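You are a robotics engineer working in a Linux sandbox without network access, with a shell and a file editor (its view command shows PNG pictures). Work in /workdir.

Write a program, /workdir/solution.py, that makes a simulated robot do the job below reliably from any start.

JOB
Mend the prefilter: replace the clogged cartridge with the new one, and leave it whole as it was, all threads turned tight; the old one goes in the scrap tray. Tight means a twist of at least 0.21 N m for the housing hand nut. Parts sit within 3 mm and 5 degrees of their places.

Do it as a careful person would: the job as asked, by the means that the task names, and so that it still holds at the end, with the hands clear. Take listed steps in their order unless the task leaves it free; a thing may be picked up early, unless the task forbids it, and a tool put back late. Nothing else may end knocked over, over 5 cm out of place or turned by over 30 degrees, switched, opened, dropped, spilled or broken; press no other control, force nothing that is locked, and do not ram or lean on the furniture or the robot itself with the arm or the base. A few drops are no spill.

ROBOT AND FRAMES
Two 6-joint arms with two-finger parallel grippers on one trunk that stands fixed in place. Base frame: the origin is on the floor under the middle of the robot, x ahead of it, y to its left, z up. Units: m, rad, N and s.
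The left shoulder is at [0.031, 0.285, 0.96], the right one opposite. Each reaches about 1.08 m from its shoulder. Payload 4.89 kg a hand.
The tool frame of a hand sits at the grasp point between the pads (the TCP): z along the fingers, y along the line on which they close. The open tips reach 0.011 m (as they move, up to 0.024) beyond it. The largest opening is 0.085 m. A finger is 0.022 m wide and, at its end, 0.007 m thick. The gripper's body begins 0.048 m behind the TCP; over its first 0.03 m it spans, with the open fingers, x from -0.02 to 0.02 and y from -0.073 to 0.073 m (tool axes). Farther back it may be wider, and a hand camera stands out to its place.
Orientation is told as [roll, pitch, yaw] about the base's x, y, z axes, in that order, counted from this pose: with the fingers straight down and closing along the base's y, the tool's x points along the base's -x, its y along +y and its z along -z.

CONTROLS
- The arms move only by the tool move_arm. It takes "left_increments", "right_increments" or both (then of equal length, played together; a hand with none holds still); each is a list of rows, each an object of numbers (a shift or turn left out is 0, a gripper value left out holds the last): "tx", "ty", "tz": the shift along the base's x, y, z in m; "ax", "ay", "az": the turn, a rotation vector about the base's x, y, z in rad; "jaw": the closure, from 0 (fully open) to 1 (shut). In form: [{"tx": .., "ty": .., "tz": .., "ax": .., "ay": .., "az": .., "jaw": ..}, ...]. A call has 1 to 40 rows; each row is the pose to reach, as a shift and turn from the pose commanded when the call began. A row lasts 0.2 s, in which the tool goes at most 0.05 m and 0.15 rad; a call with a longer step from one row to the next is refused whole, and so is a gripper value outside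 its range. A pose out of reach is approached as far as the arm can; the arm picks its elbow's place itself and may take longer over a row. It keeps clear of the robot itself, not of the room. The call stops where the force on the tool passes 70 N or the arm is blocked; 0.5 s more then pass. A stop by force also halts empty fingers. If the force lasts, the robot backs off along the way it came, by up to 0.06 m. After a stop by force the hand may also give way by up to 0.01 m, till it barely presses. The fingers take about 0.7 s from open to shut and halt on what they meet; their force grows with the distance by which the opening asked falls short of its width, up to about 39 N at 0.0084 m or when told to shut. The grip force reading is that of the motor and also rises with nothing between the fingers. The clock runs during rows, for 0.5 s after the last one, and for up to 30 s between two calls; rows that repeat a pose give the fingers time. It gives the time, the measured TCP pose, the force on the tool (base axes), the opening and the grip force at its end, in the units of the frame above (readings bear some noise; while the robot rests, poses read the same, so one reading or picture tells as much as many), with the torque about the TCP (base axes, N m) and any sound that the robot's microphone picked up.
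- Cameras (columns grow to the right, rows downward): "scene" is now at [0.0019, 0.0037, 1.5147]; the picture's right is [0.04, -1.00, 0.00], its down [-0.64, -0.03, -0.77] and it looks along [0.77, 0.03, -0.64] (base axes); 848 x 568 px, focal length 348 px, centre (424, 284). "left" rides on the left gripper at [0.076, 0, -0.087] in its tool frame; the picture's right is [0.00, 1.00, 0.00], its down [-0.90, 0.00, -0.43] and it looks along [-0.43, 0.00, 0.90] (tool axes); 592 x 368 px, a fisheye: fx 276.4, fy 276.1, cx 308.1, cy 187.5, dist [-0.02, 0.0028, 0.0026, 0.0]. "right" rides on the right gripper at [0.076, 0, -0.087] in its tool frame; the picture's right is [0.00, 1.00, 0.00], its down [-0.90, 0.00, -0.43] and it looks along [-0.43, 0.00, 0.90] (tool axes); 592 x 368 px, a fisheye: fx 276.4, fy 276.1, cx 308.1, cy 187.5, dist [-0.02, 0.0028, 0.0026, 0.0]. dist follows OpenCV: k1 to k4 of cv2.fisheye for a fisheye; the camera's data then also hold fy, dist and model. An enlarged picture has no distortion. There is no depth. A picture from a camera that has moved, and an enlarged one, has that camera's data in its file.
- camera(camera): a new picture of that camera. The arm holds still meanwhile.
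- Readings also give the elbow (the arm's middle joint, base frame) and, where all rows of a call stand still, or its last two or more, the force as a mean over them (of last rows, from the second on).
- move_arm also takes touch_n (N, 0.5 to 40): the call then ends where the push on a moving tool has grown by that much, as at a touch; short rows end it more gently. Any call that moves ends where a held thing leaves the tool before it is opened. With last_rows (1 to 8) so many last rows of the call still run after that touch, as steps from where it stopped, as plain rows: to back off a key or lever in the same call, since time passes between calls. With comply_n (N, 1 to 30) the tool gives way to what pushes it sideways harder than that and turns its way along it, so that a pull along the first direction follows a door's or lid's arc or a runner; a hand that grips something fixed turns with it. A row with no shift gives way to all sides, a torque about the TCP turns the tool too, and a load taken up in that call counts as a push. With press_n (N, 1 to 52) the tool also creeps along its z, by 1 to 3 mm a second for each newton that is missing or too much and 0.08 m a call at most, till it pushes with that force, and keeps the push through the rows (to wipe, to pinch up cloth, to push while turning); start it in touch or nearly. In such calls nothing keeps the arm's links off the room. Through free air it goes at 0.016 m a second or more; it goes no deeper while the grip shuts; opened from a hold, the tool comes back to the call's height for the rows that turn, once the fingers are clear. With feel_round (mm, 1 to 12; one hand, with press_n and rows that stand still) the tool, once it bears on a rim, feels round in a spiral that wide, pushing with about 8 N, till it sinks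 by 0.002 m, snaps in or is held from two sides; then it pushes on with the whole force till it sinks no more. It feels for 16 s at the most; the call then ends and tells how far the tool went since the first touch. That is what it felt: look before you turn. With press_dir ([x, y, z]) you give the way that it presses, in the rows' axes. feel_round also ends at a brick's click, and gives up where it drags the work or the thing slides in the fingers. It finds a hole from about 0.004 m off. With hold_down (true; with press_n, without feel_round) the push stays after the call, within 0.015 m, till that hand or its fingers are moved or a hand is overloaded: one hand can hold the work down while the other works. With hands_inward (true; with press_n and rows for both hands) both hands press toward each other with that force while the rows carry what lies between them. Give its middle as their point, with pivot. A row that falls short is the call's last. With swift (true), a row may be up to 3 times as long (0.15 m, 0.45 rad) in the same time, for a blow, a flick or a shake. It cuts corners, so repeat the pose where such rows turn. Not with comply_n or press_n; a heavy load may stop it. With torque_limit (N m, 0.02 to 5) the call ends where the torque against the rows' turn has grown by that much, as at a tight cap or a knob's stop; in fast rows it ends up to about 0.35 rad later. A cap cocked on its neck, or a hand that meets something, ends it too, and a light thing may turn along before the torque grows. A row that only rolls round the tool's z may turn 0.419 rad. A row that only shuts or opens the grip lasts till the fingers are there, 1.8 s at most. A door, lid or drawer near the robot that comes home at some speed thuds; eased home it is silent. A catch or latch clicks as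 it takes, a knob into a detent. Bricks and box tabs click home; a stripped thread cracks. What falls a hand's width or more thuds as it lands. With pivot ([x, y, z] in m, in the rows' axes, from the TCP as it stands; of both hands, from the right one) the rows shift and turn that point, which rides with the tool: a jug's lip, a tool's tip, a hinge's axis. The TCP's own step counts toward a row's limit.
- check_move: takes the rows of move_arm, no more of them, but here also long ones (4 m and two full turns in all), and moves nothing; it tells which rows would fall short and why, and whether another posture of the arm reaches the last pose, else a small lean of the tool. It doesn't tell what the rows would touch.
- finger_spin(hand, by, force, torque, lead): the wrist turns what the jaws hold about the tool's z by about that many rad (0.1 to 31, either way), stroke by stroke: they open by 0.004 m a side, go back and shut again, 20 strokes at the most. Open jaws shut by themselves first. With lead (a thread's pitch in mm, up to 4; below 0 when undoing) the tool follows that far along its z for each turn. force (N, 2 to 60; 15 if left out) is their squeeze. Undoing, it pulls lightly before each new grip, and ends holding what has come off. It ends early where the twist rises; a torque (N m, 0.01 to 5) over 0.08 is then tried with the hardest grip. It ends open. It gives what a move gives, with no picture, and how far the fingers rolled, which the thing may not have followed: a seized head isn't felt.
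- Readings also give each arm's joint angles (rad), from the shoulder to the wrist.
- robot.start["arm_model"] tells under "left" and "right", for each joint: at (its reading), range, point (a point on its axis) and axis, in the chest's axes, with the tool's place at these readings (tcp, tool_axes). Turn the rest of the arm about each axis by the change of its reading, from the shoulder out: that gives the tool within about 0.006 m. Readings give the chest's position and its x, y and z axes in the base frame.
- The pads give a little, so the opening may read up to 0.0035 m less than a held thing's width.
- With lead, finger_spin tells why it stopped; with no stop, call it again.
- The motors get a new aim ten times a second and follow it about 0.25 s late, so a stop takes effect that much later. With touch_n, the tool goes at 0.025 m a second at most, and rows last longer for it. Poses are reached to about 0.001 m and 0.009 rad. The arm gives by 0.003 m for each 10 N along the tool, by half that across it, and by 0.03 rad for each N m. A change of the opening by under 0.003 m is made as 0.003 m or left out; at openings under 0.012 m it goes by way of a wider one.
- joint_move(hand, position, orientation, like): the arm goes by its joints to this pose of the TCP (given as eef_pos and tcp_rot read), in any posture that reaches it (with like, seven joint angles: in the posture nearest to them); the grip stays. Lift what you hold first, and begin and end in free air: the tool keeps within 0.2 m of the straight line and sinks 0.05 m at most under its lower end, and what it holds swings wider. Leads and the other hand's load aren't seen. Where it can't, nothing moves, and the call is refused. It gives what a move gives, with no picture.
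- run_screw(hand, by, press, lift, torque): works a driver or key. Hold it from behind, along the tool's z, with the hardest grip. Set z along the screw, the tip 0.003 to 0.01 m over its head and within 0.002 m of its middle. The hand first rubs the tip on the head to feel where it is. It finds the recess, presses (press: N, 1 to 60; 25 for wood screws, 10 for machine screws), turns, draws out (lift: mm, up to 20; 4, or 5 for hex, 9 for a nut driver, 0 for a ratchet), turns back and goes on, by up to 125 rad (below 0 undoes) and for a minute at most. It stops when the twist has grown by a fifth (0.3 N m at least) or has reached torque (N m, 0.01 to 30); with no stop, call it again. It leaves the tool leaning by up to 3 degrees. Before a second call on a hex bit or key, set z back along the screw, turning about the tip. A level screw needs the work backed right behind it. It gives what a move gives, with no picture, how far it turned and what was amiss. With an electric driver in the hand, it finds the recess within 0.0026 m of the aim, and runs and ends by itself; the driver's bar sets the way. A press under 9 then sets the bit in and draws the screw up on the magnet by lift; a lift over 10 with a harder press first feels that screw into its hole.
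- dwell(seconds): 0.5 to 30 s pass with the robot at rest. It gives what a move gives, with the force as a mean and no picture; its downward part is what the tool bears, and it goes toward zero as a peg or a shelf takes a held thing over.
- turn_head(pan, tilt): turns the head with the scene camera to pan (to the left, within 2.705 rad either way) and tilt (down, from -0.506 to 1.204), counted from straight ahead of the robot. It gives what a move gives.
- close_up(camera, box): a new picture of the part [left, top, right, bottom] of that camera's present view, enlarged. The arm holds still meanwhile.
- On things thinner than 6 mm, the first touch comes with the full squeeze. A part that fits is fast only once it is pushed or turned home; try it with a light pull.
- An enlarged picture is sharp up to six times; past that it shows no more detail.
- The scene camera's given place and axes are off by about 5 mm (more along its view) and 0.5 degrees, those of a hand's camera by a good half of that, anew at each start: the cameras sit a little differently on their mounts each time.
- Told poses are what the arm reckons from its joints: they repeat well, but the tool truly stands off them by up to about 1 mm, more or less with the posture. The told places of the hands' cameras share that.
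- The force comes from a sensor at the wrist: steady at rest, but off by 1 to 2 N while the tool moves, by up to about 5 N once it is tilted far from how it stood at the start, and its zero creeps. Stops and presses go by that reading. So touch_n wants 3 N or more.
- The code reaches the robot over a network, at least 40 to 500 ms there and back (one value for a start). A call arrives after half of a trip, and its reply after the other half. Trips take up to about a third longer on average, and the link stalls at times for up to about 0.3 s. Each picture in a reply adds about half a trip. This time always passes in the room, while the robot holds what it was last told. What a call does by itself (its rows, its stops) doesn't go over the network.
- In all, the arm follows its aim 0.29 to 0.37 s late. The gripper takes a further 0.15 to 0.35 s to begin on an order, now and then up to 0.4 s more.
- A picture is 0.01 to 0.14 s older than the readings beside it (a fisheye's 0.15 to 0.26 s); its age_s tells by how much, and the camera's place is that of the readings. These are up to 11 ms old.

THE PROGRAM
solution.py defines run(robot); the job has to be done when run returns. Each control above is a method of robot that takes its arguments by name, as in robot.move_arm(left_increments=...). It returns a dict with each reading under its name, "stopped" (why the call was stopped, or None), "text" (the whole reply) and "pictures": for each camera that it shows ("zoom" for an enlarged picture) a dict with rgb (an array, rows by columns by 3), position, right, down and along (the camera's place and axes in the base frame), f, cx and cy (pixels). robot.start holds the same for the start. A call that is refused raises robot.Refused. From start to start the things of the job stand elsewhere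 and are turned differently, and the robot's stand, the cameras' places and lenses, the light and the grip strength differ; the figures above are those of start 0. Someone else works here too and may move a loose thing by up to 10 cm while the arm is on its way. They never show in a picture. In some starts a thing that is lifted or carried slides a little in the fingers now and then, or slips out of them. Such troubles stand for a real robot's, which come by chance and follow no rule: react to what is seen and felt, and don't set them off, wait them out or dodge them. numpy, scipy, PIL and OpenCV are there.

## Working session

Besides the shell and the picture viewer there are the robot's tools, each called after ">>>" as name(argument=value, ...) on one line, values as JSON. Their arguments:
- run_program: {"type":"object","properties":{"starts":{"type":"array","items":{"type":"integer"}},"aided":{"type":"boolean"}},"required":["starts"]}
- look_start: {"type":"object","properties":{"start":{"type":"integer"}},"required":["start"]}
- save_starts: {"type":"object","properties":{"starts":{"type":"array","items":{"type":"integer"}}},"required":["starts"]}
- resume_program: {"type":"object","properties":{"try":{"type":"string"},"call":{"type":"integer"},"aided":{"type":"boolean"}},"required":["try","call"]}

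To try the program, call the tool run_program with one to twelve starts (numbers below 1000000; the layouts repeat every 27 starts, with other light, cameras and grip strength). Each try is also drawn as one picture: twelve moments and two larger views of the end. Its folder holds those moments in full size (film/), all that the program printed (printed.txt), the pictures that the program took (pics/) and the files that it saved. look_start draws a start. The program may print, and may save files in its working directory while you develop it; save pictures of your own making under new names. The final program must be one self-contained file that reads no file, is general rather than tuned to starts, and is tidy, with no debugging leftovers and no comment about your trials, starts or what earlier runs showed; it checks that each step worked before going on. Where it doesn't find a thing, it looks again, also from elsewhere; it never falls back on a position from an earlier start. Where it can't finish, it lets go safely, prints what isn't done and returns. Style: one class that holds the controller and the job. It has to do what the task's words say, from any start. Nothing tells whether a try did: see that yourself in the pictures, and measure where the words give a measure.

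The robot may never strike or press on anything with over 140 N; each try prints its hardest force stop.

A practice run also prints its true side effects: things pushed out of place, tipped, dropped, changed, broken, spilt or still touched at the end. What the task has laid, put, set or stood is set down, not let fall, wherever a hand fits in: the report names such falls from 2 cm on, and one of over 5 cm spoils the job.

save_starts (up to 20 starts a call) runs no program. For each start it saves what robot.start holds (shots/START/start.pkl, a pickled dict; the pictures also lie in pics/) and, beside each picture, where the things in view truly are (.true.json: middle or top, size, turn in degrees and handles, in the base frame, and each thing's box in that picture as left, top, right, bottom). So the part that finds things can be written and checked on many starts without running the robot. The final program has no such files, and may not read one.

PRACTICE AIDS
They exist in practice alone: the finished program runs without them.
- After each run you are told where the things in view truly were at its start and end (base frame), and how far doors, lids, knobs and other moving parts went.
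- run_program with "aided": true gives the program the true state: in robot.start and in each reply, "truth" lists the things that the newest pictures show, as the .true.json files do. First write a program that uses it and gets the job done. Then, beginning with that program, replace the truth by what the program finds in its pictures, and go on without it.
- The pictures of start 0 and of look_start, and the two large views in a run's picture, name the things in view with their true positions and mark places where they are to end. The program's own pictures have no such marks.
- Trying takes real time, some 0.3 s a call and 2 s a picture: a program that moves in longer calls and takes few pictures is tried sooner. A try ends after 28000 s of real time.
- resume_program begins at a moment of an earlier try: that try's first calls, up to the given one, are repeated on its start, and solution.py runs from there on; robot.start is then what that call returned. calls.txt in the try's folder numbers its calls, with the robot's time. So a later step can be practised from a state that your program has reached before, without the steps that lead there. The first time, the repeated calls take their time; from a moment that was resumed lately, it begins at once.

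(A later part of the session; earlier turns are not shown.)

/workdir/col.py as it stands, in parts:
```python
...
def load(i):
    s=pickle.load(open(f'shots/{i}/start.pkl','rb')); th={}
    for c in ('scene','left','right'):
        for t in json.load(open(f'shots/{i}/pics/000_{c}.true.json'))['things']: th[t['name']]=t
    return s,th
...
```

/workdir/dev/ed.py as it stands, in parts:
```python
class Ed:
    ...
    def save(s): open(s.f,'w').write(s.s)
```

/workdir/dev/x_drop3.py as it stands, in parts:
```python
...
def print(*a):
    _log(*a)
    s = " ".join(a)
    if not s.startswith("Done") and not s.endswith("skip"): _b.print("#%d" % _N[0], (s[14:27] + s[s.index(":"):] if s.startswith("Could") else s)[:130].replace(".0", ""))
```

>>> run_program(starts=[220,221,222,223,224,225,226,227,228,229,230,231], aided=false)

```text
start 220: the program ran to its end; ended at 562 s after 230 calls; force stops 0; side effects: none; picture: runs/057_start220/film.png
truly, at the start (base frame, m): new cartridge middle [0.853, -0.268, 0.772], turned 123.0 degrees; filter housing middle [0.75, -0.06, 0.813], turned -90.0 degrees; housing hand nut middle [0.75, -0.06, 0.861], turned -90.0 degrees; scrap tray inside top [0.733, 0.195, 0.744], turned 37.0 degrees; scrap tray middle [0.733, 0.195, 0.755], turned -53.0 degrees
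truly, at the end (base frame, m): new cartridge middle [0.75, -0.06, 0.806], turned 141.0 degrees; filter housing middle [0.75, -0.06, 0.813], turned -89.0 degrees; housing hand nut middle [0.75, -0.06, 0.861], turned 93.0 degrees; clogged cartridge middle [0.735, 0.194, 0.776], turned -72.0 degrees; scrap tray inside top [0.733, 0.195, 0.744], turned 37.0 degrees
Done: find the filter
Done: check the second hand's camera
Done: undo the hand nut and put it aside
Done: put the housing aside
Done: put the clogged cartridge in the scrap tray
Done: fit the new cartridge
Done: put the housing back
Done: screw the hand nut tight
Done: take the hands clear

start 221: the program ran to its end; ended at 602 s after 236 calls; force stops 0; side effects: none; picture: runs/057_start221/film.png
truly, at the start (base frame, m): new cartridge middle [0.759, 0.202, 0.772], turned 114.0 degrees; filter housing middle [0.85, 0.09, 0.813], turned -90.0 degrees; housing hand nut middle [0.85, 0.09, 0.861], turned -90.0 degrees; scrap tray inside top [0.812, 0.357, 0.744], turned -29.0 degrees
truly, at the end (base frame, m): new cartridge middle [0.85, 0.09, 0.806], turned 114.0 degrees; filter housing middle [0.85, 0.089, 0.813], turned -90.0 degrees; housing hand nut middle [0.85, 0.09, 0.861], turned 111.0 degrees; clogged cartridge middle [0.815, 0.357, 0.776], turned -72.0 degrees; scrap tray inside top [0.812, 0.357, 0.744], turned -29.0 degrees
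Done: find the filter
Done: check the second hand's camera
Done: undo the hand nut and put it aside
Done: put the housing aside
Done: put the clogged cartridge in the scrap tray
Done: fit the new cartridge
Done: put the housing back
Done: screw the hand nut tight
Done: take the hands clear

start 222: the program ran to its end; ended at 564 s after 228 calls; force stops 0; side effects: none; picture: runs/057_start222/film.png
truly, at the start (base frame, m): new cartridge middle [0.635, -0.037, 0.772], turned 38.0 degrees; filter housing middle [0.75, -0.01, 0.813], turned -90.0 degrees; housing hand nut middle [0.75, -0.01, 0.861], turned -90.0 degrees; scrap tray inside top [0.748, 0.191, 0.744], turned -8.0 degrees
truly, at the end (base frame, m): new cartridge middle [0.75, -0.01, 0.806], turned 38.0 degrees; filter housing middle [0.75, -0.01, 0.813], turned -89.0 degrees; housing hand nut middle [0.75, -0.01, 0.861], turned 119.0 degrees; clogged cartridge middle [0.752, 0.195, 0.776], turned -73.0 degrees; scrap tray inside top [0.748, 0.191, 0.744], turned -8.0 degrees
Done: find the filter
Done: check the second hand's camera
Done: undo the hand nut and put it aside
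Done: put the housing aside
Done: put the clogged cartridge in the scrap tray
Done: fit the new cartridge
Done: put the housing back
Done: screw the hand nut tight
Done: take the hands clear

start 223: the program ran to its end; ended at 654 s after 232 calls; force stops 0; side effects: none; picture: runs/057_start223/film.png
truly, at the start (base frame, m): new cartridge middle [0.768, -0.201, 0.772], turned -41.0 degrees; filter housing middle [0.75, -0.06, 0.813], turned -90.0 degrees; housing hand nut middle [0.75, -0.06, 0.861], turned -90.0 degrees; scrap tray inside top [0.743, 0.18, 0.744], turned -32.0 degrees; scrap tray middle [0.743, 0.18, 0.755], turned -122.0 degrees
truly, at the end (base frame, m): new cartridge middle [0.75, -0.06, 0.806], turned -29.0 degrees; filter housing middle [0.75, -0.06, 0.813], turned -89.0 degrees; housing hand nut middle [0.75, -0.06, 0.861], turned 93.0 degrees; clogged cartridge middle [0.747, 0.18, 0.776], turned -73.0 degrees; scrap tray inside top [0.743, 0.18, 0.744], turned -32.0 degrees
Done: find the filter
Done: check the second hand's camera
Done: undo the hand nut and put it aside
Done: put the housing aside
Done: put the clogged cartridge in the scrap tray
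Done: fit the new cartridge
Done: put the housing back
Done: screw the hand nut tight
Done: take the hands clear

start 224: the program ran to its end; ended at 564 s after 234 calls; force stops 0; side effects: none; picture: runs/057_start224/film.png
truly, at the start (base frame, m): new cartridge middle [0.716, -0.097, 0.772], turned 122.0 degrees; filter housing middle [0.8, 0.04, 0.813], turned -90.0 degrees; housing hand nut middle [0.8, 0.04, 0.861], turned -90.0 degrees; scrap tray inside top [0.831, 0.29, 0.744], turned 8.0 degrees; scrap tray middle [0.831, 0.29, 0.755], turned -82.0 degrees
truly, at the end (base frame, m): new cartridge middle [0.8, 0.04, 0.806], turned 134.0 degrees; filter housing middle [0.8, 0.039, 0.813], turned -94.0 degrees; housing hand nut middle [0.8, 0.04, 0.861], turned 115.0 degrees; clogged cartridge middle [0.836, 0.292, 0.776], turned -72.0 degrees; scrap tray inside top [0.831, 0.29, 0.744], turned 8.0 degrees
Done: find the filter
Done: check the second hand's camera
Done: undo the hand nut and put it aside
Done: put the housing aside
Done: put the clogged cartridge in the scrap tray
Done: fit the new cartridge
Done: put the housing back
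Done: screw the hand nut tight
Done: take the hands clear

start 225: the program ran to its end; ended at 599 s after 241 calls; force stops 0; side effects: none; picture: runs/057_start225/film.png
truly, at the start (base frame, m): new cartridge middle [0.808, -0.11, 0.772], turned 34.0 degrees; filter housing middle [0.85, 0.04, 0.813], turned -90.0 degrees; housing hand nut middle [0.85, 0.04, 0.861], turned -90.0 degrees; scrap tray inside top [0.816, 0.192, 0.744], turned 16.0 degrees
truly, at the end (base frame, m): new cartridge middle [0.85, 0.04, 0.806], turned 46.0 degrees; filter housing middle [0.85, 0.04, 0.813], turned -95.0 degrees; housing hand nut middle [0.85, 0.04, 0.861], turned 93.0 degrees; clogged cartridge middle [0.821, 0.192, 0.776], turned -78.0 degrees; scrap tray inside top [0.816, 0.192, 0.744], turned 16.0 degrees
Done: find the filter
Done: check the second hand's camera
Done: undo the hand nut and put it aside
Done: put the housing aside
Done: put the clogged cartridge in the scrap tray
Done: fit the new cartridge
Done: put the housing back
Done: screw the hand nut tight
Done: take the hands clear

start 226: the program ran to its end; ended at 617 s after 242 calls; force stops 0; side effects: none; picture: runs/057_start226/film.png
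truly, at the start (base frame, m): new cartridge middle [0.713, -0.21, 0.772], turned 43.0 degrees; filter housing middle [0.8, -0.11, 0.813], turned -90.0 degrees; housing hand nut middle [0.8, -0.11, 0.861], turned -90.0 degrees; scrap tray inside top [0.782, 0.143, 0.744], turned -5.0 degrees; scrap tray middle [0.782, 0.143, 0.755], turned -95.0 degrees
truly, at the end (base frame, m): new cartridge middle [0.8, -0.11, 0.806], turned 61.0 degrees; filter housing middle [0.8, -0.109, 0.813], turned -91.0 degrees; housing hand nut middle [0.8, -0.11, 0.861], turned 110.0 degrees; clogged cartridge middle [0.79, 0.148, 0.776], turned -72.0 degrees; scrap tray inside top [0.782, 0.143, 0.744], turned -5.0 degrees
Done: find the filter
Done: check the second hand's camera
Done: undo the hand nut and put it aside
Done: put the housing aside
Done: put the clogged cartridge in the scrap tray
Could not yet fit the new cartridge: the right camera does not find the new cartridge where it should be
Done: fit the new cartridge
Done: put the housing back
Done: screw the hand nut tight
Done: take the hands clear

start 227: the program ran to its end; ended at 577 s after 235 calls; force stops 0; side effects: none; picture: runs/057_start227/film.png
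truly, at the start (base frame, m): new cartridge middle [0.725, -0.097, 0.772], turned 163.0 degrees; filter housing middle [0.8, 0.04, 0.813], turned -90.0 degrees; housing hand nut middle [0.8, 0.04, 0.861], turned -90.0 degrees; scrap tray inside top [0.76, 0.211, 0.744], turned 21.0 degrees
truly, at the end (base frame, m): new cartridge middle [0.8, 0.04, 0.806], turned 175.0 degrees; filter housing middle [0.8, 0.04, 0.813], turned -90.0 degrees; housing hand nut middle [0.8, 0.04, 0.861], turned 104.0 degrees; clogged cartridge middle [0.766, 0.211, 0.776], turned -78.0 degrees; scrap tray inside top [0.76, 0.211, 0.744], turned 21.0 degrees
Done: find the filter
Done: check the second hand's camera
Done: undo the hand nut and put it aside
Done: put the housing aside
Done: put the clogged cartridge in the scrap tray
Done: fit the new cartridge
Done: put the housing back
Done: screw the hand nut tight
Done: take the hands clear

start 228: the program ran to its end; ended at 615 s after 235 calls; force stops 0; side effects: none; picture: runs/057_start228/film.png
truly, at the start (base frame, m): new cartridge middle [0.835, -0.255, 0.772], turned -156.0 degrees; filter housing middle [0.8, -0.06, 0.813], turned -90.0 degrees; housing hand nut middle [0.8, -0.06, 0.861], turned -90.0 degrees; scrap tray inside top [0.811, 0.125, 0.744], turned 19.0 degrees; scrap tray middle [0.811, 0.125, 0.755], turned -71.0 degrees
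truly, at the end (base frame, m): new cartridge middle [0.8, -0.06, 0.806], turned -156.0 degrees; filter housing middle [0.8, -0.059, 0.813], turned -89.0 degrees; housing hand nut middle [0.8, -0.06, 0.861], turned 140.0 degrees; clogged cartridge middle [0.815, 0.124, 0.776], turned -79.0 degrees; scrap tray inside top [0.811, 0.125, 0.744], turned 19.0 degrees
Done: find the filter
Done: check the second hand's camera
Done: undo the hand nut and put it aside
Done: put the housing aside
Done: put the clogged cartridge in the scrap tray
Done: fit the new cartridge
Done: put the housing back
Done: screw the hand nut tight
Done: take the hands clear

start 229: the program ran to its end; ended at 654 s after 231 calls; force stops 0; side effects: none; picture: runs/057_start229/film.png
truly, at the start (base frame, m): new cartridge middle [0.832, -0.042, 0.772], turned 168.0 degrees; filter housing middle [0.85, 0.09, 0.813], turned -90.0 degrees; housing hand nut middle [0.85, 0.09, 0.861], turned -90.0 degrees; scrap tray inside top [0.827, 0.328, 0.744], turned 13.0 degrees; scrap tray middle [0.827, 0.328, 0.755], turned -77.0 degrees
truly, at the end (base frame, m): new cartridge middle [0.85, 0.09, 0.806], turned 173.0 degrees; filter housing middle [0.85, 0.09, 0.813], turned -89.0 degrees; housing hand nut middle [0.85, 0.09, 0.861], turned 100.0 degrees; clogged cartridge middle [0.831, 0.33, 0.776], turned -71.0 degrees; scrap tray inside top [0.827, 0.328, 0.744], turned 13.0 degrees
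Done: find the filter
Done: check the second hand's camera
Done: undo the hand nut and put it aside
Done: put the housing aside
Done: put the clogged cartridge in the scrap tray
Done: fit the new cartridge
Done: put the housing back
Done: screw the hand nut tight
Done: take the hands clear

start 230: the program ran to its end; ended at 591 s after 240 calls; force stops 0; side effects: none; picture: runs/057_start230/film.png
truly, at the start (base frame, m): new cartridge middle [0.705, -0.239, 0.772], turned -37.0 degrees; filter housing middle [0.8, -0.11, 0.813], turned -90.0 degrees; housing hand nut middle [0.8, -0.11, 0.861], turned -90.0 degrees; scrap tray inside top [0.804, 0.079, 0.744], turned -26.0 degrees
truly, at the end (base frame, m): new cartridge middle [0.8, -0.11, 0.806], turned -31.0 degrees; filter housing middle [0.801, -0.11, 0.813], turned -91.0 degrees; housing hand nut middle [0.8, -0.11, 0.861], turned 102.0 degrees; clogged cartridge middle [0.809, 0.08, 0.776], turned -79.0 degrees; scrap tray inside top [0.804, 0.079, 0.744], turned -26.0 degrees
Done: find the filter
Done: check the second hand's camera
Done: undo the hand nut and put it aside
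Done: put the housing aside
Done: put the clogged cartridge in the scrap tray
Done: fit the new cartridge
Could not yet put the housing back: the right camera does not find the housing where it should be
Done: put the housing back
Done: screw the hand nut tight
Done: take the hands clear

start 231: the program ran to its end; ended at 600 s after 232 calls; force stops 0; side effects: none; picture: runs/057_start231/film.png
truly, at the start (base frame, m): new cartridge middle [0.752, -0.152, 0.772], turned 68.0 degrees; filter housing middle [0.8, -0.01, 0.813], turned -90.0 degrees; housing hand nut middle [0.8, -0.01, 0.861], turned -90.0 degrees; scrap tray inside top [0.872, 0.15, 0.744], turned -12.0 degrees
truly, at the end (base frame, m): new cartridge middle [0.8, -0.01, 0.806], turned 74.0 degrees; filter housing middle [0.8, -0.009, 0.813], turned -89.0 degrees; housing hand nut middle [0.8, -0.01, 0.861], turned 103.0 degrees; clogged cartridge middle [0.874, 0.151, 0.776], turned -78.0 degrees; scrap tray inside top [0.872, 0.15, 0.744], turned -12.0 degrees
Done: find the filter
Done: check the second hand's camera
Done: undo the hand nut and put it aside
Done: put the housing aside
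Done: put the clogged cartridge in the scrap tray
Done: fit the new cartridge
Done: put the housing back
Done: screw the hand nut tight
Done: take the hands clear
```

>>> run_program(starts=[232,233,234,235,236,237,238,239,240,241,242,243], aided=false)

```text
start 232: the program ran to its end; ended at 584 s after 228 calls; force stops 0; side effects: none; picture: runs/058_start232/film.png
truly, at the start (base frame, m): new cartridge middle [0.747, -0.24, 0.772], turned 170.0 degrees; filter housing middle [0.8, -0.06, 0.813], turned -90.0 degrees; housing hand nut middle [0.8, -0.06, 0.861], turned -90.0 degrees; scrap tray inside top [0.803, 0.159, 0.744], turned 2.0 degrees; scrap tray middle [0.803, 0.159, 0.755], turned -88.0 degrees
truly, at the end (base frame, m): new cartridge middle [0.8, -0.06, 0.806], turned -178.0 degrees; filter housing middle [0.801, -0.06, 0.813], turned -89.0 degrees; housing hand nut middle [0.8, -0.06, 0.861], turned 110.0 degrees; clogged cartridge middle [0.808, 0.161, 0.776], turned -78.0 degrees; scrap tray inside top [0.803, 0.159, 0.744], turned 2.0 degrees
Done: find the filter
Done: check the second hand's camera
Done: undo the hand nut and put it aside
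Done: put the housing aside
Done: put the clogged cartridge in the scrap tray
Done: fit the new cartridge
Done: put the housing back
Done: screw the hand nut tight
Done: take the hands clear

start 233: the program ran to its end; ended at 595 s after 234 calls; force stops 0; side effects: none; picture: runs/058_start233/film.png
truly, at the start (base frame, m): new cartridge middle [0.908, -0.075, 0.772], turned -90.0 degrees; filter housing middle [0.85, 0.04, 0.813], turned -90.0 degrees; housing hand nut middle [0.85, 0.04, 0.861], turned -90.0 degrees; scrap tray inside top [0.859, 0.23, 0.744], turned -31.0 degrees; scrap tray middle [0.859, 0.23, 0.755], turned -121.0 degrees
truly, at the end (base frame, m): new cartridge middle [0.85, 0.04, 0.806], turned -78.0 degrees; filter housing middle [0.85, 0.04, 0.813], turned -90.0 degrees; housing hand nut middle [0.85, 0.04, 0.861], turned 109.0 degrees; clogged cartridge middle [0.861, 0.23, 0.776], turned -78.0 degrees; scrap tray inside top [0.859, 0.23, 0.744], turned -31.0 degrees
Done: find the filter
Done: check the second hand's camera
Done: undo the hand nut and put it aside
Done: put the housing aside
Done: put the clogged cartridge in the scrap tray
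Done: fit the new cartridge
Done: put the housing back
Done: screw the hand nut tight
Done: take the hands clear

start 234: the program ran to its end; ended at 666 s after 250 calls; force stops 0; side effects: none; picture: runs/058_start234/film.png
truly, at the start (base frame, m): new cartridge middle [0.767, -0.284, 0.772], turned 14.0 degrees; filter housing middle [0.85, -0.06, 0.813], turned -90.0 degrees; housing hand nut middle [0.85, -0.06, 0.861], turned -90.0 degrees; scrap tray inside top [0.848, 0.098, 0.744], turned -7.0 degrees
truly, at the end (base frame, m): new cartridge middle [0.85, -0.06, 0.806], turned 36.0 degrees; filter housing middle [0.85, -0.059, 0.813], turned -88.0 degrees; housing hand nut middle [0.85, -0.06, 0.861], turned 107.0 degrees; clogged cartridge middle [0.852, 0.098, 0.776], turned -79.0 degrees; scrap tray inside top [0.848, 0.098, 0.744], turned -7.0 degrees
Done: find the filter
Done: check the second hand's camera
Done: undo the hand nut and put it aside
Done: put the housing aside
Done: put the clogged cartridge in the scrap tray
Could not yet fit the new cartridge: the right camera does not find the new cartridge where it should be
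Done: fit the new cartridge
Done: put the housing back
Done: screw the hand nut tight
Done: take the hands clear

start 235: the program ran to its end; ended at 638 s after 265 calls; force stops 0; side effects: none; picture: runs/058_start235/film.png
truly, at the start (base frame, m): new cartridge middle [0.793, -0.267, 0.772], turned -146.0 degrees; filter housing middle [0.8, -0.11, 0.813], turned -90.0 degrees; housing hand nut middle [0.8, -0.11, 0.861], turned -90.0 degrees; scrap tray inside top [0.743, 0.115, 0.744], turned 7.0 degrees; scrap tray middle [0.743, 0.115, 0.755], turned -83.0 degrees
truly, at the end (base frame, m): new cartridge middle [0.8, -0.11, 0.806], turned -133.0 degrees; filter housing middle [0.8, -0.109, 0.813], turned -92.0 degrees; housing hand nut middle [0.8, -0.11, 0.861], turned 106.0 degrees; clogged cartridge middle [0.746, 0.116, 0.776], turned -73.0 degrees; scrap tray inside top [0.743, 0.115, 0.744], turned 7.0 degrees
Done: find the filter
Done: check the second hand's camera
Done: undo the hand nut and put it aside
Could not yet put the housing aside: the housing has slipped out of the fingers
Done: put the housing aside
Done: put the clogged cartridge in the scrap tray
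Done: fit the new cartridge
Done: put the housing back
Done: screw the hand nut tight
Done: take the hands clear

start 236: the program ran to its end; ended at 1080 s after 425 calls; force stops 0; side effects: none; picture: runs/058_start236/film.png
truly, at the start (base frame, m): new cartridge middle [0.843, -0.211, 0.772], turned -149.0 degrees; filter housing middle [0.85, -0.06, 0.813], turned -90.0 degrees; housing hand nut middle [0.85, -0.06, 0.861], turned -90.0 degrees; scrap tray inside top [0.838, 0.134, 0.744], turned -21.0 degrees
truly, at the end (base frame, m): new cartridge middle [0.85, -0.06, 0.806], turned -137.0 degrees; filter housing middle [0.851, -0.059, 0.813], turned -86.0 degrees; housing hand nut middle [0.85, -0.06, 0.861], turned 111.0 degrees; clogged cartridge middle [0.846, 0.137, 0.776], turned -79.0 degrees; scrap tray inside top [0.838, 0.134, 0.744], turned -21.0 degrees
Done: find the filter
Done: check the second hand's camera
Could not yet undo the hand nut and put it aside: the hand nut has slipped out of the fingers
Done: undo the hand nut and put it aside
Done: put the housing aside
Done: put the clogged cartridge in the scrap tray
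Done: fit the new cartridge
Could not yet put the housing back: the right camera does not find the housing where it should be
Done: put the housing back
Could not yet screw the hand nut tight: the hand nut has slipped out of the fingers
Could not yet screw the hand nut tight: the hand nut has slipped out of the fingers
Done: screw the hand nut tight
Done: take the hands clear

start 237: the program ran to its end; ended at 645 s after 237 calls; force stops 0; side effects: none; picture: runs/058_start237/film.png
truly, at the start (base frame, m): new cartridge middle [0.887, -0.226, 0.772], turned -26.0 degrees; filter housing middle [0.85, 0.04, 0.813], turned -90.0 degrees; housing hand nut middle [0.85, 0.04, 0.861], turned -90.0 degrees; scrap tray inside top [0.795, 0.281, 0.744], turned 7.0 degrees; scrap tray middle [0.795, 0.281, 0.755], turned -83.0 degrees
truly, at the end (base frame, m): new cartridge middle [0.85, 0.04, 0.806], turned -9.0 degrees; filter housing middle [0.85, 0.04, 0.813], turned -94.0 degrees; housing hand nut middle [0.85, 0.04, 0.861], turned 104.0 degrees; clogged cartridge middle [0.798, 0.283, 0.776], turned -72.0 degrees; scrap tray inside top [0.795, 0.281, 0.744], turned 7.0 degrees
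Done: find the filter
Done: check the second hand's camera
Done: undo the hand nut and put it aside
Done: put the housing aside
Done: put the clogged cartridge in the scrap tray
Done: fit the new cartridge
Done: put the housing back
Done: screw the hand nut tight
Done: take the hands clear

start 238: the program ran to its end; ended at 616 s after 241 calls; force stops 0; side effects: none; picture: runs/058_start238/film.png
truly, at the start (base frame, m): new cartridge middle [0.883, -0.163, 0.772], turned 112.0 degrees; filter housing middle [0.75, -0.06, 0.813], turned -90.0 degrees; housing hand nut middle [0.75, -0.06, 0.861], turned -90.0 degrees; scrap tray inside top [0.757, 0.188, 0.744], turned 18.0 degrees
truly, at the end (base frame, m): new cartridge middle [0.75, -0.06, 0.806], turned 127.0 degrees; filter housing middle [0.75, -0.061, 0.813], turned -89.0 degrees; housing hand nut middle [0.75, -0.06, 0.861], turned 104.0 degrees; clogged cartridge middle [0.764, 0.189, 0.776], turned -72.0 degrees; scrap tray inside top [0.757, 0.188, 0.744], turned 18.0 degrees
Done: find the filter
Done: check the second hand's camera
Done: undo the hand nut and put it aside
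Done: put the housing aside
Done: put the clogged cartridge in the scrap tray
Could not yet fit the new cartridge: the right camera does not find the new cartridge where it should be
Done: fit the new cartridge
Done: put the housing back
Done: screw the hand nut tight
Done: take the hands clear

start 239: the program ran to its end; ended at 587 s after 243 calls; force stops 0; side effects: none; picture: runs/058_start239/film.png
truly, at the start (base frame, m): new cartridge middle [0.792, -0.212, 0.772], turned -87.0 degrees; filter housing middle [0.85, -0.06, 0.813], turned -90.0 degrees; housing hand nut middle [0.85, -0.06, 0.861], turned -90.0 degrees; scrap tray inside top [0.8, 0.13, 0.744], turned -12.0 degrees; scrap tray middle [0.8, 0.13, 0.755], turned -102.0 degrees
truly, at the end (base frame, m): new cartridge middle [0.85, -0.06, 0.806], turned -76.0 degrees; filter housing middle [0.851, -0.06, 0.813], turned -84.0 degrees; housing hand nut middle [0.85, -0.06, 0.861], turned 111.0 degrees; clogged cartridge middle [0.804, 0.131, 0.776], turned -78.0 degrees; scrap tray inside top [0.8, 0.13, 0.744], turned -12.0 degrees
Done: find the filter
Done: check the second hand's camera
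Done: undo the hand nut and put it aside
Done: put the housing aside
Done: put the clogged cartridge in the scrap tray
Done: fit the new cartridge
Could not yet put the housing back: the right camera does not find the housing where it should be
Done: put the housing back
Done: screw the hand nut tight
Done: take the hands clear

start 240: the program ran to its end; ended at 624 s after 230 calls; force stops 0; side effects: none; picture: runs/058_start240/film.png
truly, at the start (base frame, m): new cartridge middle [0.817, -0.151, 0.772], turned 129.0 degrees; filter housing middle [0.8, -0.01, 0.813], turned -90.0 degrees; housing hand nut middle [0.8, -0.01, 0.861], turned -90.0 degrees; scrap tray inside top [0.773, 0.22, 0.744], turned -27.0 degrees; scrap tray middle [0.773, 0.22, 0.755], turned -117.0 degrees
truly, at the end (base frame, m): new cartridge middle [0.8, -0.01, 0.806], turned 135.0 degrees; filter housing middle [0.8, -0.01, 0.813], turned -90.0 degrees; housing hand nut middle [0.8, -0.01, 0.861], turned 129.0 degrees; clogged cartridge middle [0.777, 0.221, 0.776], turned -73.0 degrees; scrap tray inside top [0.773, 0.22, 0.744], turned -27.0 degrees
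Done: find the filter
Done: check the second hand's camera
Done: undo the hand nut and put it aside
Done: put the housing aside
Done: put the clogged cartridge in the scrap tray
Done: fit the new cartridge
Done: put the housing back
Done: screw the hand nut tight
Done: take the hands clear

start 241: the program ran to its end; ended at 613 s after 226 calls; force stops 0; side effects: none; picture: runs/058_start241/film.png
truly, at the start (base frame, m): new cartridge middle [0.75, -0.132, 0.772], turned 149.0 degrees; filter housing middle [0.85, 0.04, 0.813], turned -90.0 degrees; housing hand nut middle [0.85, 0.04, 0.861], turned -90.0 degrees; scrap tray inside top [0.826, 0.295, 0.744], turned -8.0 degrees; scrap tray middle [0.826, 0.295, 0.755], turned -98.0 degrees
truly, at the end (base frame, m): new cartridge middle [0.85, 0.04, 0.806], turned 162.0 degrees; filter housing middle [0.849, 0.04, 0.813], turned -95.0 degrees; housing hand nut middle [0.85, 0.04, 0.861], turned 100.0 degrees; clogged cartridge middle [0.828, 0.298, 0.776], turned -73.0 degrees; scrap tray inside top [0.826, 0.295, 0.744], turned -8.0 degrees
Done: find the filter
Done: check the second hand's camera
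Done: undo the hand nut and put it aside
Done: put the housing aside
Done: put the clogged cartridge in the scrap tray
Done: fit the new cartridge
Done: put the housing back
Done: screw the hand nut tight
Done: take the hands clear

start 242: the program ran to its end; ended at 920 s after 391 calls; force stops 0; side effects: none; picture: runs/058_start242/film.png
truly, at the start (base frame, m): new cartridge middle [0.853, -0.264, 0.772], turned 118.0 degrees; filter housing middle [0.8, -0.01, 0.813], turned -90.0 degrees; housing hand nut middle [0.8, -0.01, 0.861], turned -90.0 degrees; scrap tray inside top [0.798, 0.176, 0.744], turned 7.0 degrees
truly, at the end (base frame, m): new cartridge middle [0.8, -0.01, 0.806], turned 135.0 degrees; filter housing middle [0.8, -0.01, 0.813], turned -85.0 degrees; housing hand nut middle [0.8, -0.01, 0.861], turned 26.0 degrees; clogged cartridge middle [0.802, 0.176, 0.776], turned -72.0 degrees; scrap tray inside top [0.798, 0.176, 0.744], turned 7.0 degrees
Done: find the filter
Done: check the second hand's camera
Done: undo the hand nut and put it aside
Could not yet put the housing aside: the housing has slipped out of the fingers
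Done: put the housing aside
Done: put the clogged cartridge in the scrap tray
Done: fit the new cartridge
Done: put the housing back
Could not yet screw the hand nut tight: the hand nut has slipped out of the fingers
Could not yet screw the hand nut tight: the right arm falls 10 mm short
Could not yet put the hand nut down: the hand nut has slipped out of the fingers
Could not yet screw the hand nut tight: the hand nut has slipped out of the fingers
Done: screw the hand nut tight
Done: take the hands clear

start 243: the program ran to its end; ended at 677 s after 238 calls; force stops 0; side effects: none; picture: runs/058_start243/film.png
truly, at the start (base frame, m): new cartridge middle [0.877, -0.168, 0.772], turned 56.0 degrees; filter housing middle [0.85, -0.01, 0.813], turned -90.0 degrees; housing hand nut middle [0.85, -0.01, 0.861], turned -90.0 degrees; scrap tray inside top [0.829, 0.178, 0.744], turned -6.0 degrees; scrap tray middle [0.829, 0.178, 0.755], turned -96.0 degrees
truly, at the end (base frame, m): new cartridge middle [0.85, -0.01, 0.806], turned 68.0 degrees; filter housing middle [0.851, -0.009, 0.813], turned -89.0 degrees; housing hand nut middle [0.85, -0.01, 0.861], turned 127.0 degrees; clogged cartridge middle [0.832, 0.18, 0.776], turned -78.0 degrees; scrap tray inside top [0.829, 0.178, 0.744], turned -6.0 degrees
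Done: find the filter
Done: check the second hand's camera
Done: undo the hand nut and put it aside
Done: put the housing aside
Done: put the clogged cartridge in the scrap tray
Done: fit the new cartridge
Done: put the housing back
Done: screw the hand nut tight
Done: take the hands clear
```

View /workdir/runs/058_start242/film.png

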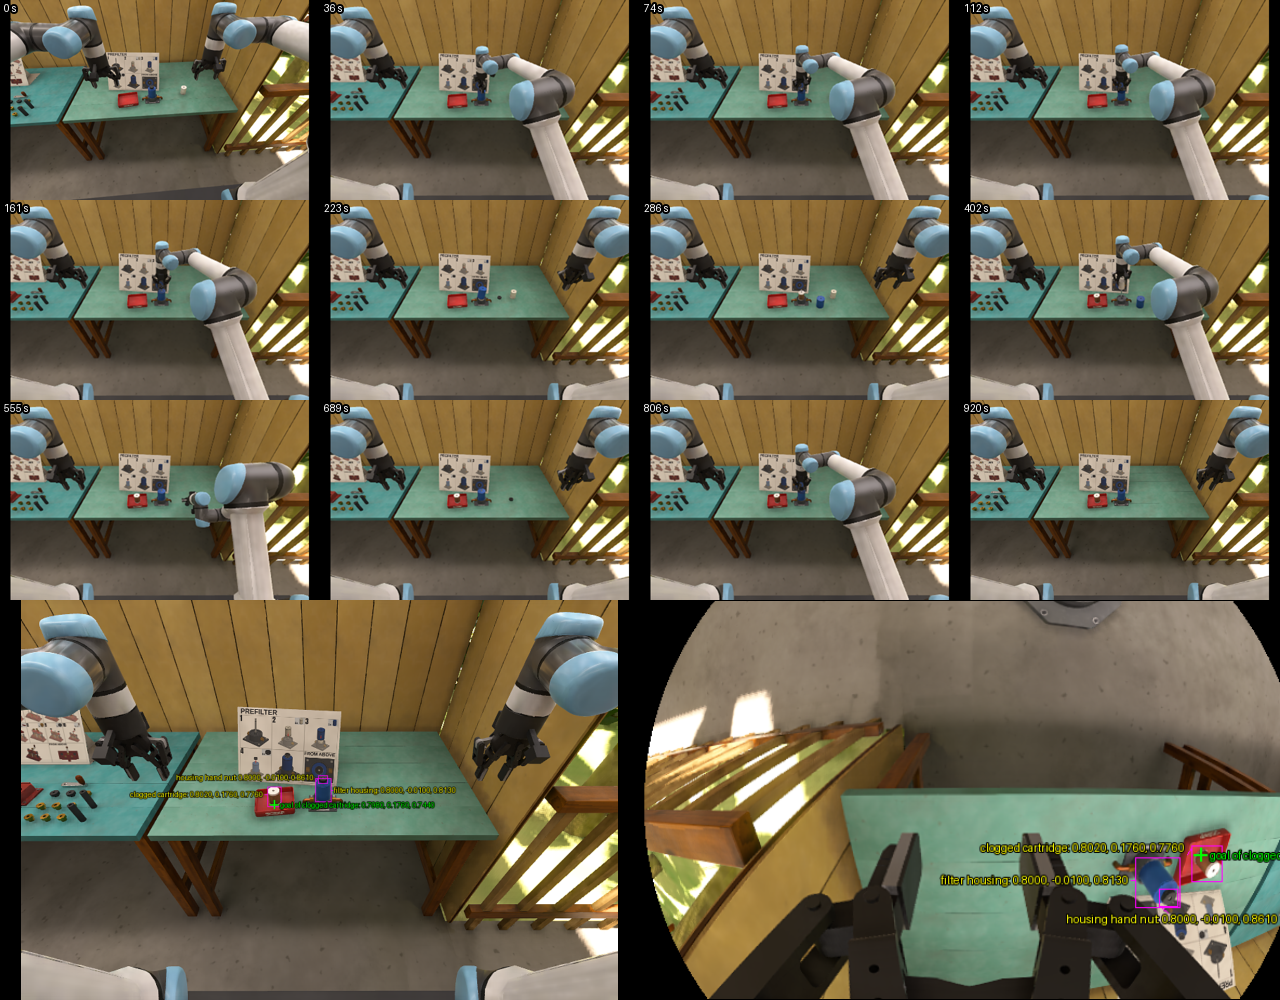

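```bash
cd /workdir; cat dev/seg.sh; ls runs/058_start242/pics | grep png | tr '\n' ' ' | cut -c1-2500; echo; for r in 056 057 058; do for d in runs/${r}_start*; do echo -n "$(grep -c finger_spin $d/calls.txt) "; done; done; echo; cat runs/05[678]_start*/printed.txt | grep -v ^Done | sed 's/.*: //' | sort | uniq -c
```

```text
#!/bin/bash
# seg.sh run from to [width]
awk -v a=$2 -v b=$3 '/^#/{n=substr($1,2)+0} n>=a&&n<=b' /workdir/runs/$1/log.txt | grep -v "  match\|close_up\|  tray " | sed -E 's/ STOP stopped in row [0-9]+ \([a-z]+ hand\): / STOP /; s/the force on the tool changed by as much.*/touch/' | cut -c1-${4:-190}
000_left.png 000_right.png 000_scene.png 005_scene.png 006_zoom.png 010_right.png 011_zoom.png 015_zoom.png 019_zoom.png 027_zoom.png 028_zoom.png 029_zoom.png 032_zoom.png 034_zoom.png 038_zoom.png 039_zoom.png 040_zoom.png 046_zoom.png 050_zoom.png 099_zoom.png 105_zoom.png 109_zoom.png 110_zoom.png 111_zoom.png 112_zoom.png 117_zoom.png 120_zoom.png 127_zoom.png 128_zoom.png 129_zoom.png 130_zoom.png 135_zoom.png 139_zoom.png 147_zoom.png 153_zoom.png 156_zoom.png 157_zoom.png 158_zoom.png 159_zoom.png 160_zoom.png 161_zoom.png 162_zoom.png 164_zoom.png 165_zoom.png 169_zoom.png 173_zoom.png 180_zoom.png 186_zoom.png 187_zoom.png 188_zoom.png 189_zoom.png 190_zoom.png 192_zoom.png 193_zoom.png 194_zoom.png 195_zoom.png 196_zoom.png 197_zoom.png 198_zoom.png 199_zoom.png 200_zoom.png 201_zoom.png 202_zoom.png 204_zoom.png 208_zoom.png 211_zoom.png 217_zoom.png 224_zoom.png 227_zoom.png 228_zoom.png 229_zoom.png 230_zoom.png 231_zoom.png 233_zoom.png 234_zoom.png 235_zoom.png 239_zoom.png 242_zoom.png 248_zoom.png 255_zoom.png 258_zoom.png 259_zoom.png 260_zoom.png 264_zoom.png 267_zoom.png 276_zoom.png 277_zoom.png 278_zoom.png 279_zoom.png 280_zoom.png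 281_zoom.png 282_zoom.png 283_zoom.png 284_zoom.png 286_zoom.png 287_zoom.png 288_zoom.png 289_zoom.png 293_zoom.png 297_zoom.png 304_zoom.png 311_zoom.png 312_zoom.png 313_zoom.png 314_zoom.png 315_zoom.png 316_zoom.png 317_zoom.png 318_zoom.png 319_zoom.png 320_zoom.png 321_zoom.png 322_zoom.png 328_zoom.png 331_zoom.png 343_zoom.png 347_zoom.png 356_zoom.png 357_zoom.png 358_zoom.png 359_zoom.png 360_zoom.png 361_zoom.png 362_zoom.png 363_zoom.png 364_zoom.png 365_zoom.png 366_zoom.png 367_zoom.png 371_zoom.png 374_zoom.png 383_zoom.png 384_zoom.png 385_zoom.png 386_zoom.png 387_zoom.png 388_zoom.png 389_zoom.png 390_zoom.png 391_zoom.png 392_zoom.png 393_zoom.png 394_zoom.png 395_zoom.png 400_zoom.png 403_zoom.png 410_zoom.png 443_zoom.png 

2 2 2 2 2 2 2 2 2 2 2 2 2 2 2 2 2 2 2 2 2 2 2 2 2 2 2 2 2 2 2 2 2 2 2 2 
      6 the hand nut has slipped out of the fingers
      3 the housing has slipped out of the fingers
      1 the left camera does not find the hand nut where it should be
      1 the new cartridge has slipped out of the fingers
      1 the right arm falls 10 mm short
      5 the right camera does not find the housing where it should be
      5 the right camera does not find the new cartridge where it should be
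```

```bash
cd /workdir && python3 - <<'EOF'
import json,glob,numpy as np
from PIL import Image, ImageDraw
d='runs/058_start242/pics/'
names=[264,267,276,293,297,304,311,328,331,343,347,356]
W,H=400,270
S=Image.new('RGB',(4*W,3*H))
for k,n in enumerate(names):
    im=Image.open(f'{d}{n:03d}_zoom.png').convert('RGB'); im.thumbnail((W,H))
    j=json.load(open(f'{d}{n:03d}_zoom.json'))
    ImageDraw.Draw(im).text((4,4),str(n),fill=(255,255,0))
    S.paste(im,((k%4)*W,(k//4)*H))
    print(n,np.round(j['position'],3),np.round(j['along'],2))
S.save('v/s242.png')
EOF
sed -n 255,325p runs/058_start242/calls.txt | tr '\n' ';' | cut -c1-2200
```

```text
264 [ 0.763 -0.168  0.886] [ 0.41  0.08 -0.91]
267 [ 0.761 -0.169  0.854] [ 0.42  0.09 -0.9 ]
276 [-0.   -0.    1.51] [ 0.73 -0.   -0.68]
293 [ 0.646 -0.219  0.805] [ 0.94  0.1  -0.32]
297 [ 0.645 -0.22   0.77 ] [ 0.94  0.1  -0.32]
304 [ 0.855 -0.176  0.916] [-0.16  0.27 -0.95]
311 [-0.   -0.    1.51] [ 0.73 -0.   -0.68]
328 [ 0.86  -0.177  0.922] [-0.02  0.04 -1.  ]
331 [ 0.862 -0.177  0.877] [-0.03  0.04 -1.  ]
343 [ 0.904 -0.157  0.856] [-0.58 -0.43 -0.69]
347 [-0.   -0.    1.51] [ 0.73 -0.   -0.68]
356 [-0.   -0.    1.51] [ 0.73 -0.   -0.68]
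255 562.1 s move_arm;256 563.6 s move_arm;257 565.2 s move_arm;258 570.2 s move_arm;259 570.3 s close_up;260 578.2 s move_arm;261 580.1 s move_arm;262 581.4 s move_arm;263 583.9 s move_arm;264 587.7 s move_arm;265 587.8 s close_up;266 588.2 s close_up;267 588.9 s close_up;268 589.8 s close_up;269 590.6 s close_up;270 593.3 s close_up;271 596.0 s close_up;272 598.6 s close_up;273 601.2 s close_up;274 602.1 s close_up;275 603.1 s close_up;276 604.2 s close_up;277 606.8 s move_arm;278 611.1 s move_arm;279 615.0 s move_arm;280 620.4 s move_arm;281 620.5 s close_up;282 627.7 s move_arm;283 630.5 s move_arm;284 630.6 s close_up;285 632.5 s move_arm;286 633.9 s move_arm;287 635.2 s move_arm;288 636.5 s move_arm;289 638.0 s move_arm;290 639.8 s move_arm;291 641.9 s move_arm;292 647.5 s move_arm;293 653.2 s move_arm;294 655.9 s move_arm;295 656.0 s close_up;296 661.9 s move_arm;297 662.8 s move_arm;298 663.7 s move_arm;299 663.8 s close_up;300 666.6 s move_arm;301 672.4 s move_arm;302 677.6 s move_arm;303 679.0 s move_arm;304 681.3 s move_arm;305 685.8 s move_arm;306 689.4 s move_arm;307 689.5 s close_up;308 690.0 s close_up;309 690.8 s close_up;310 693.5 s close_up;311 696.3 s close_up;312 698.3 s close_up;313 700.9 s close_up;314 703.5 s close_up;315 706.4 s close_up;316 707.3 s close_up;317 708.1 s close_up;318 709.2 s close_up;319 711.6 s move_arm;320 715.2 s move_arm;321 721.1 s move_arm;322 721.2 s close_up;323 723.4 s move_arm;324 725.6 s move_arm;325 725.7 s close_up;
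```

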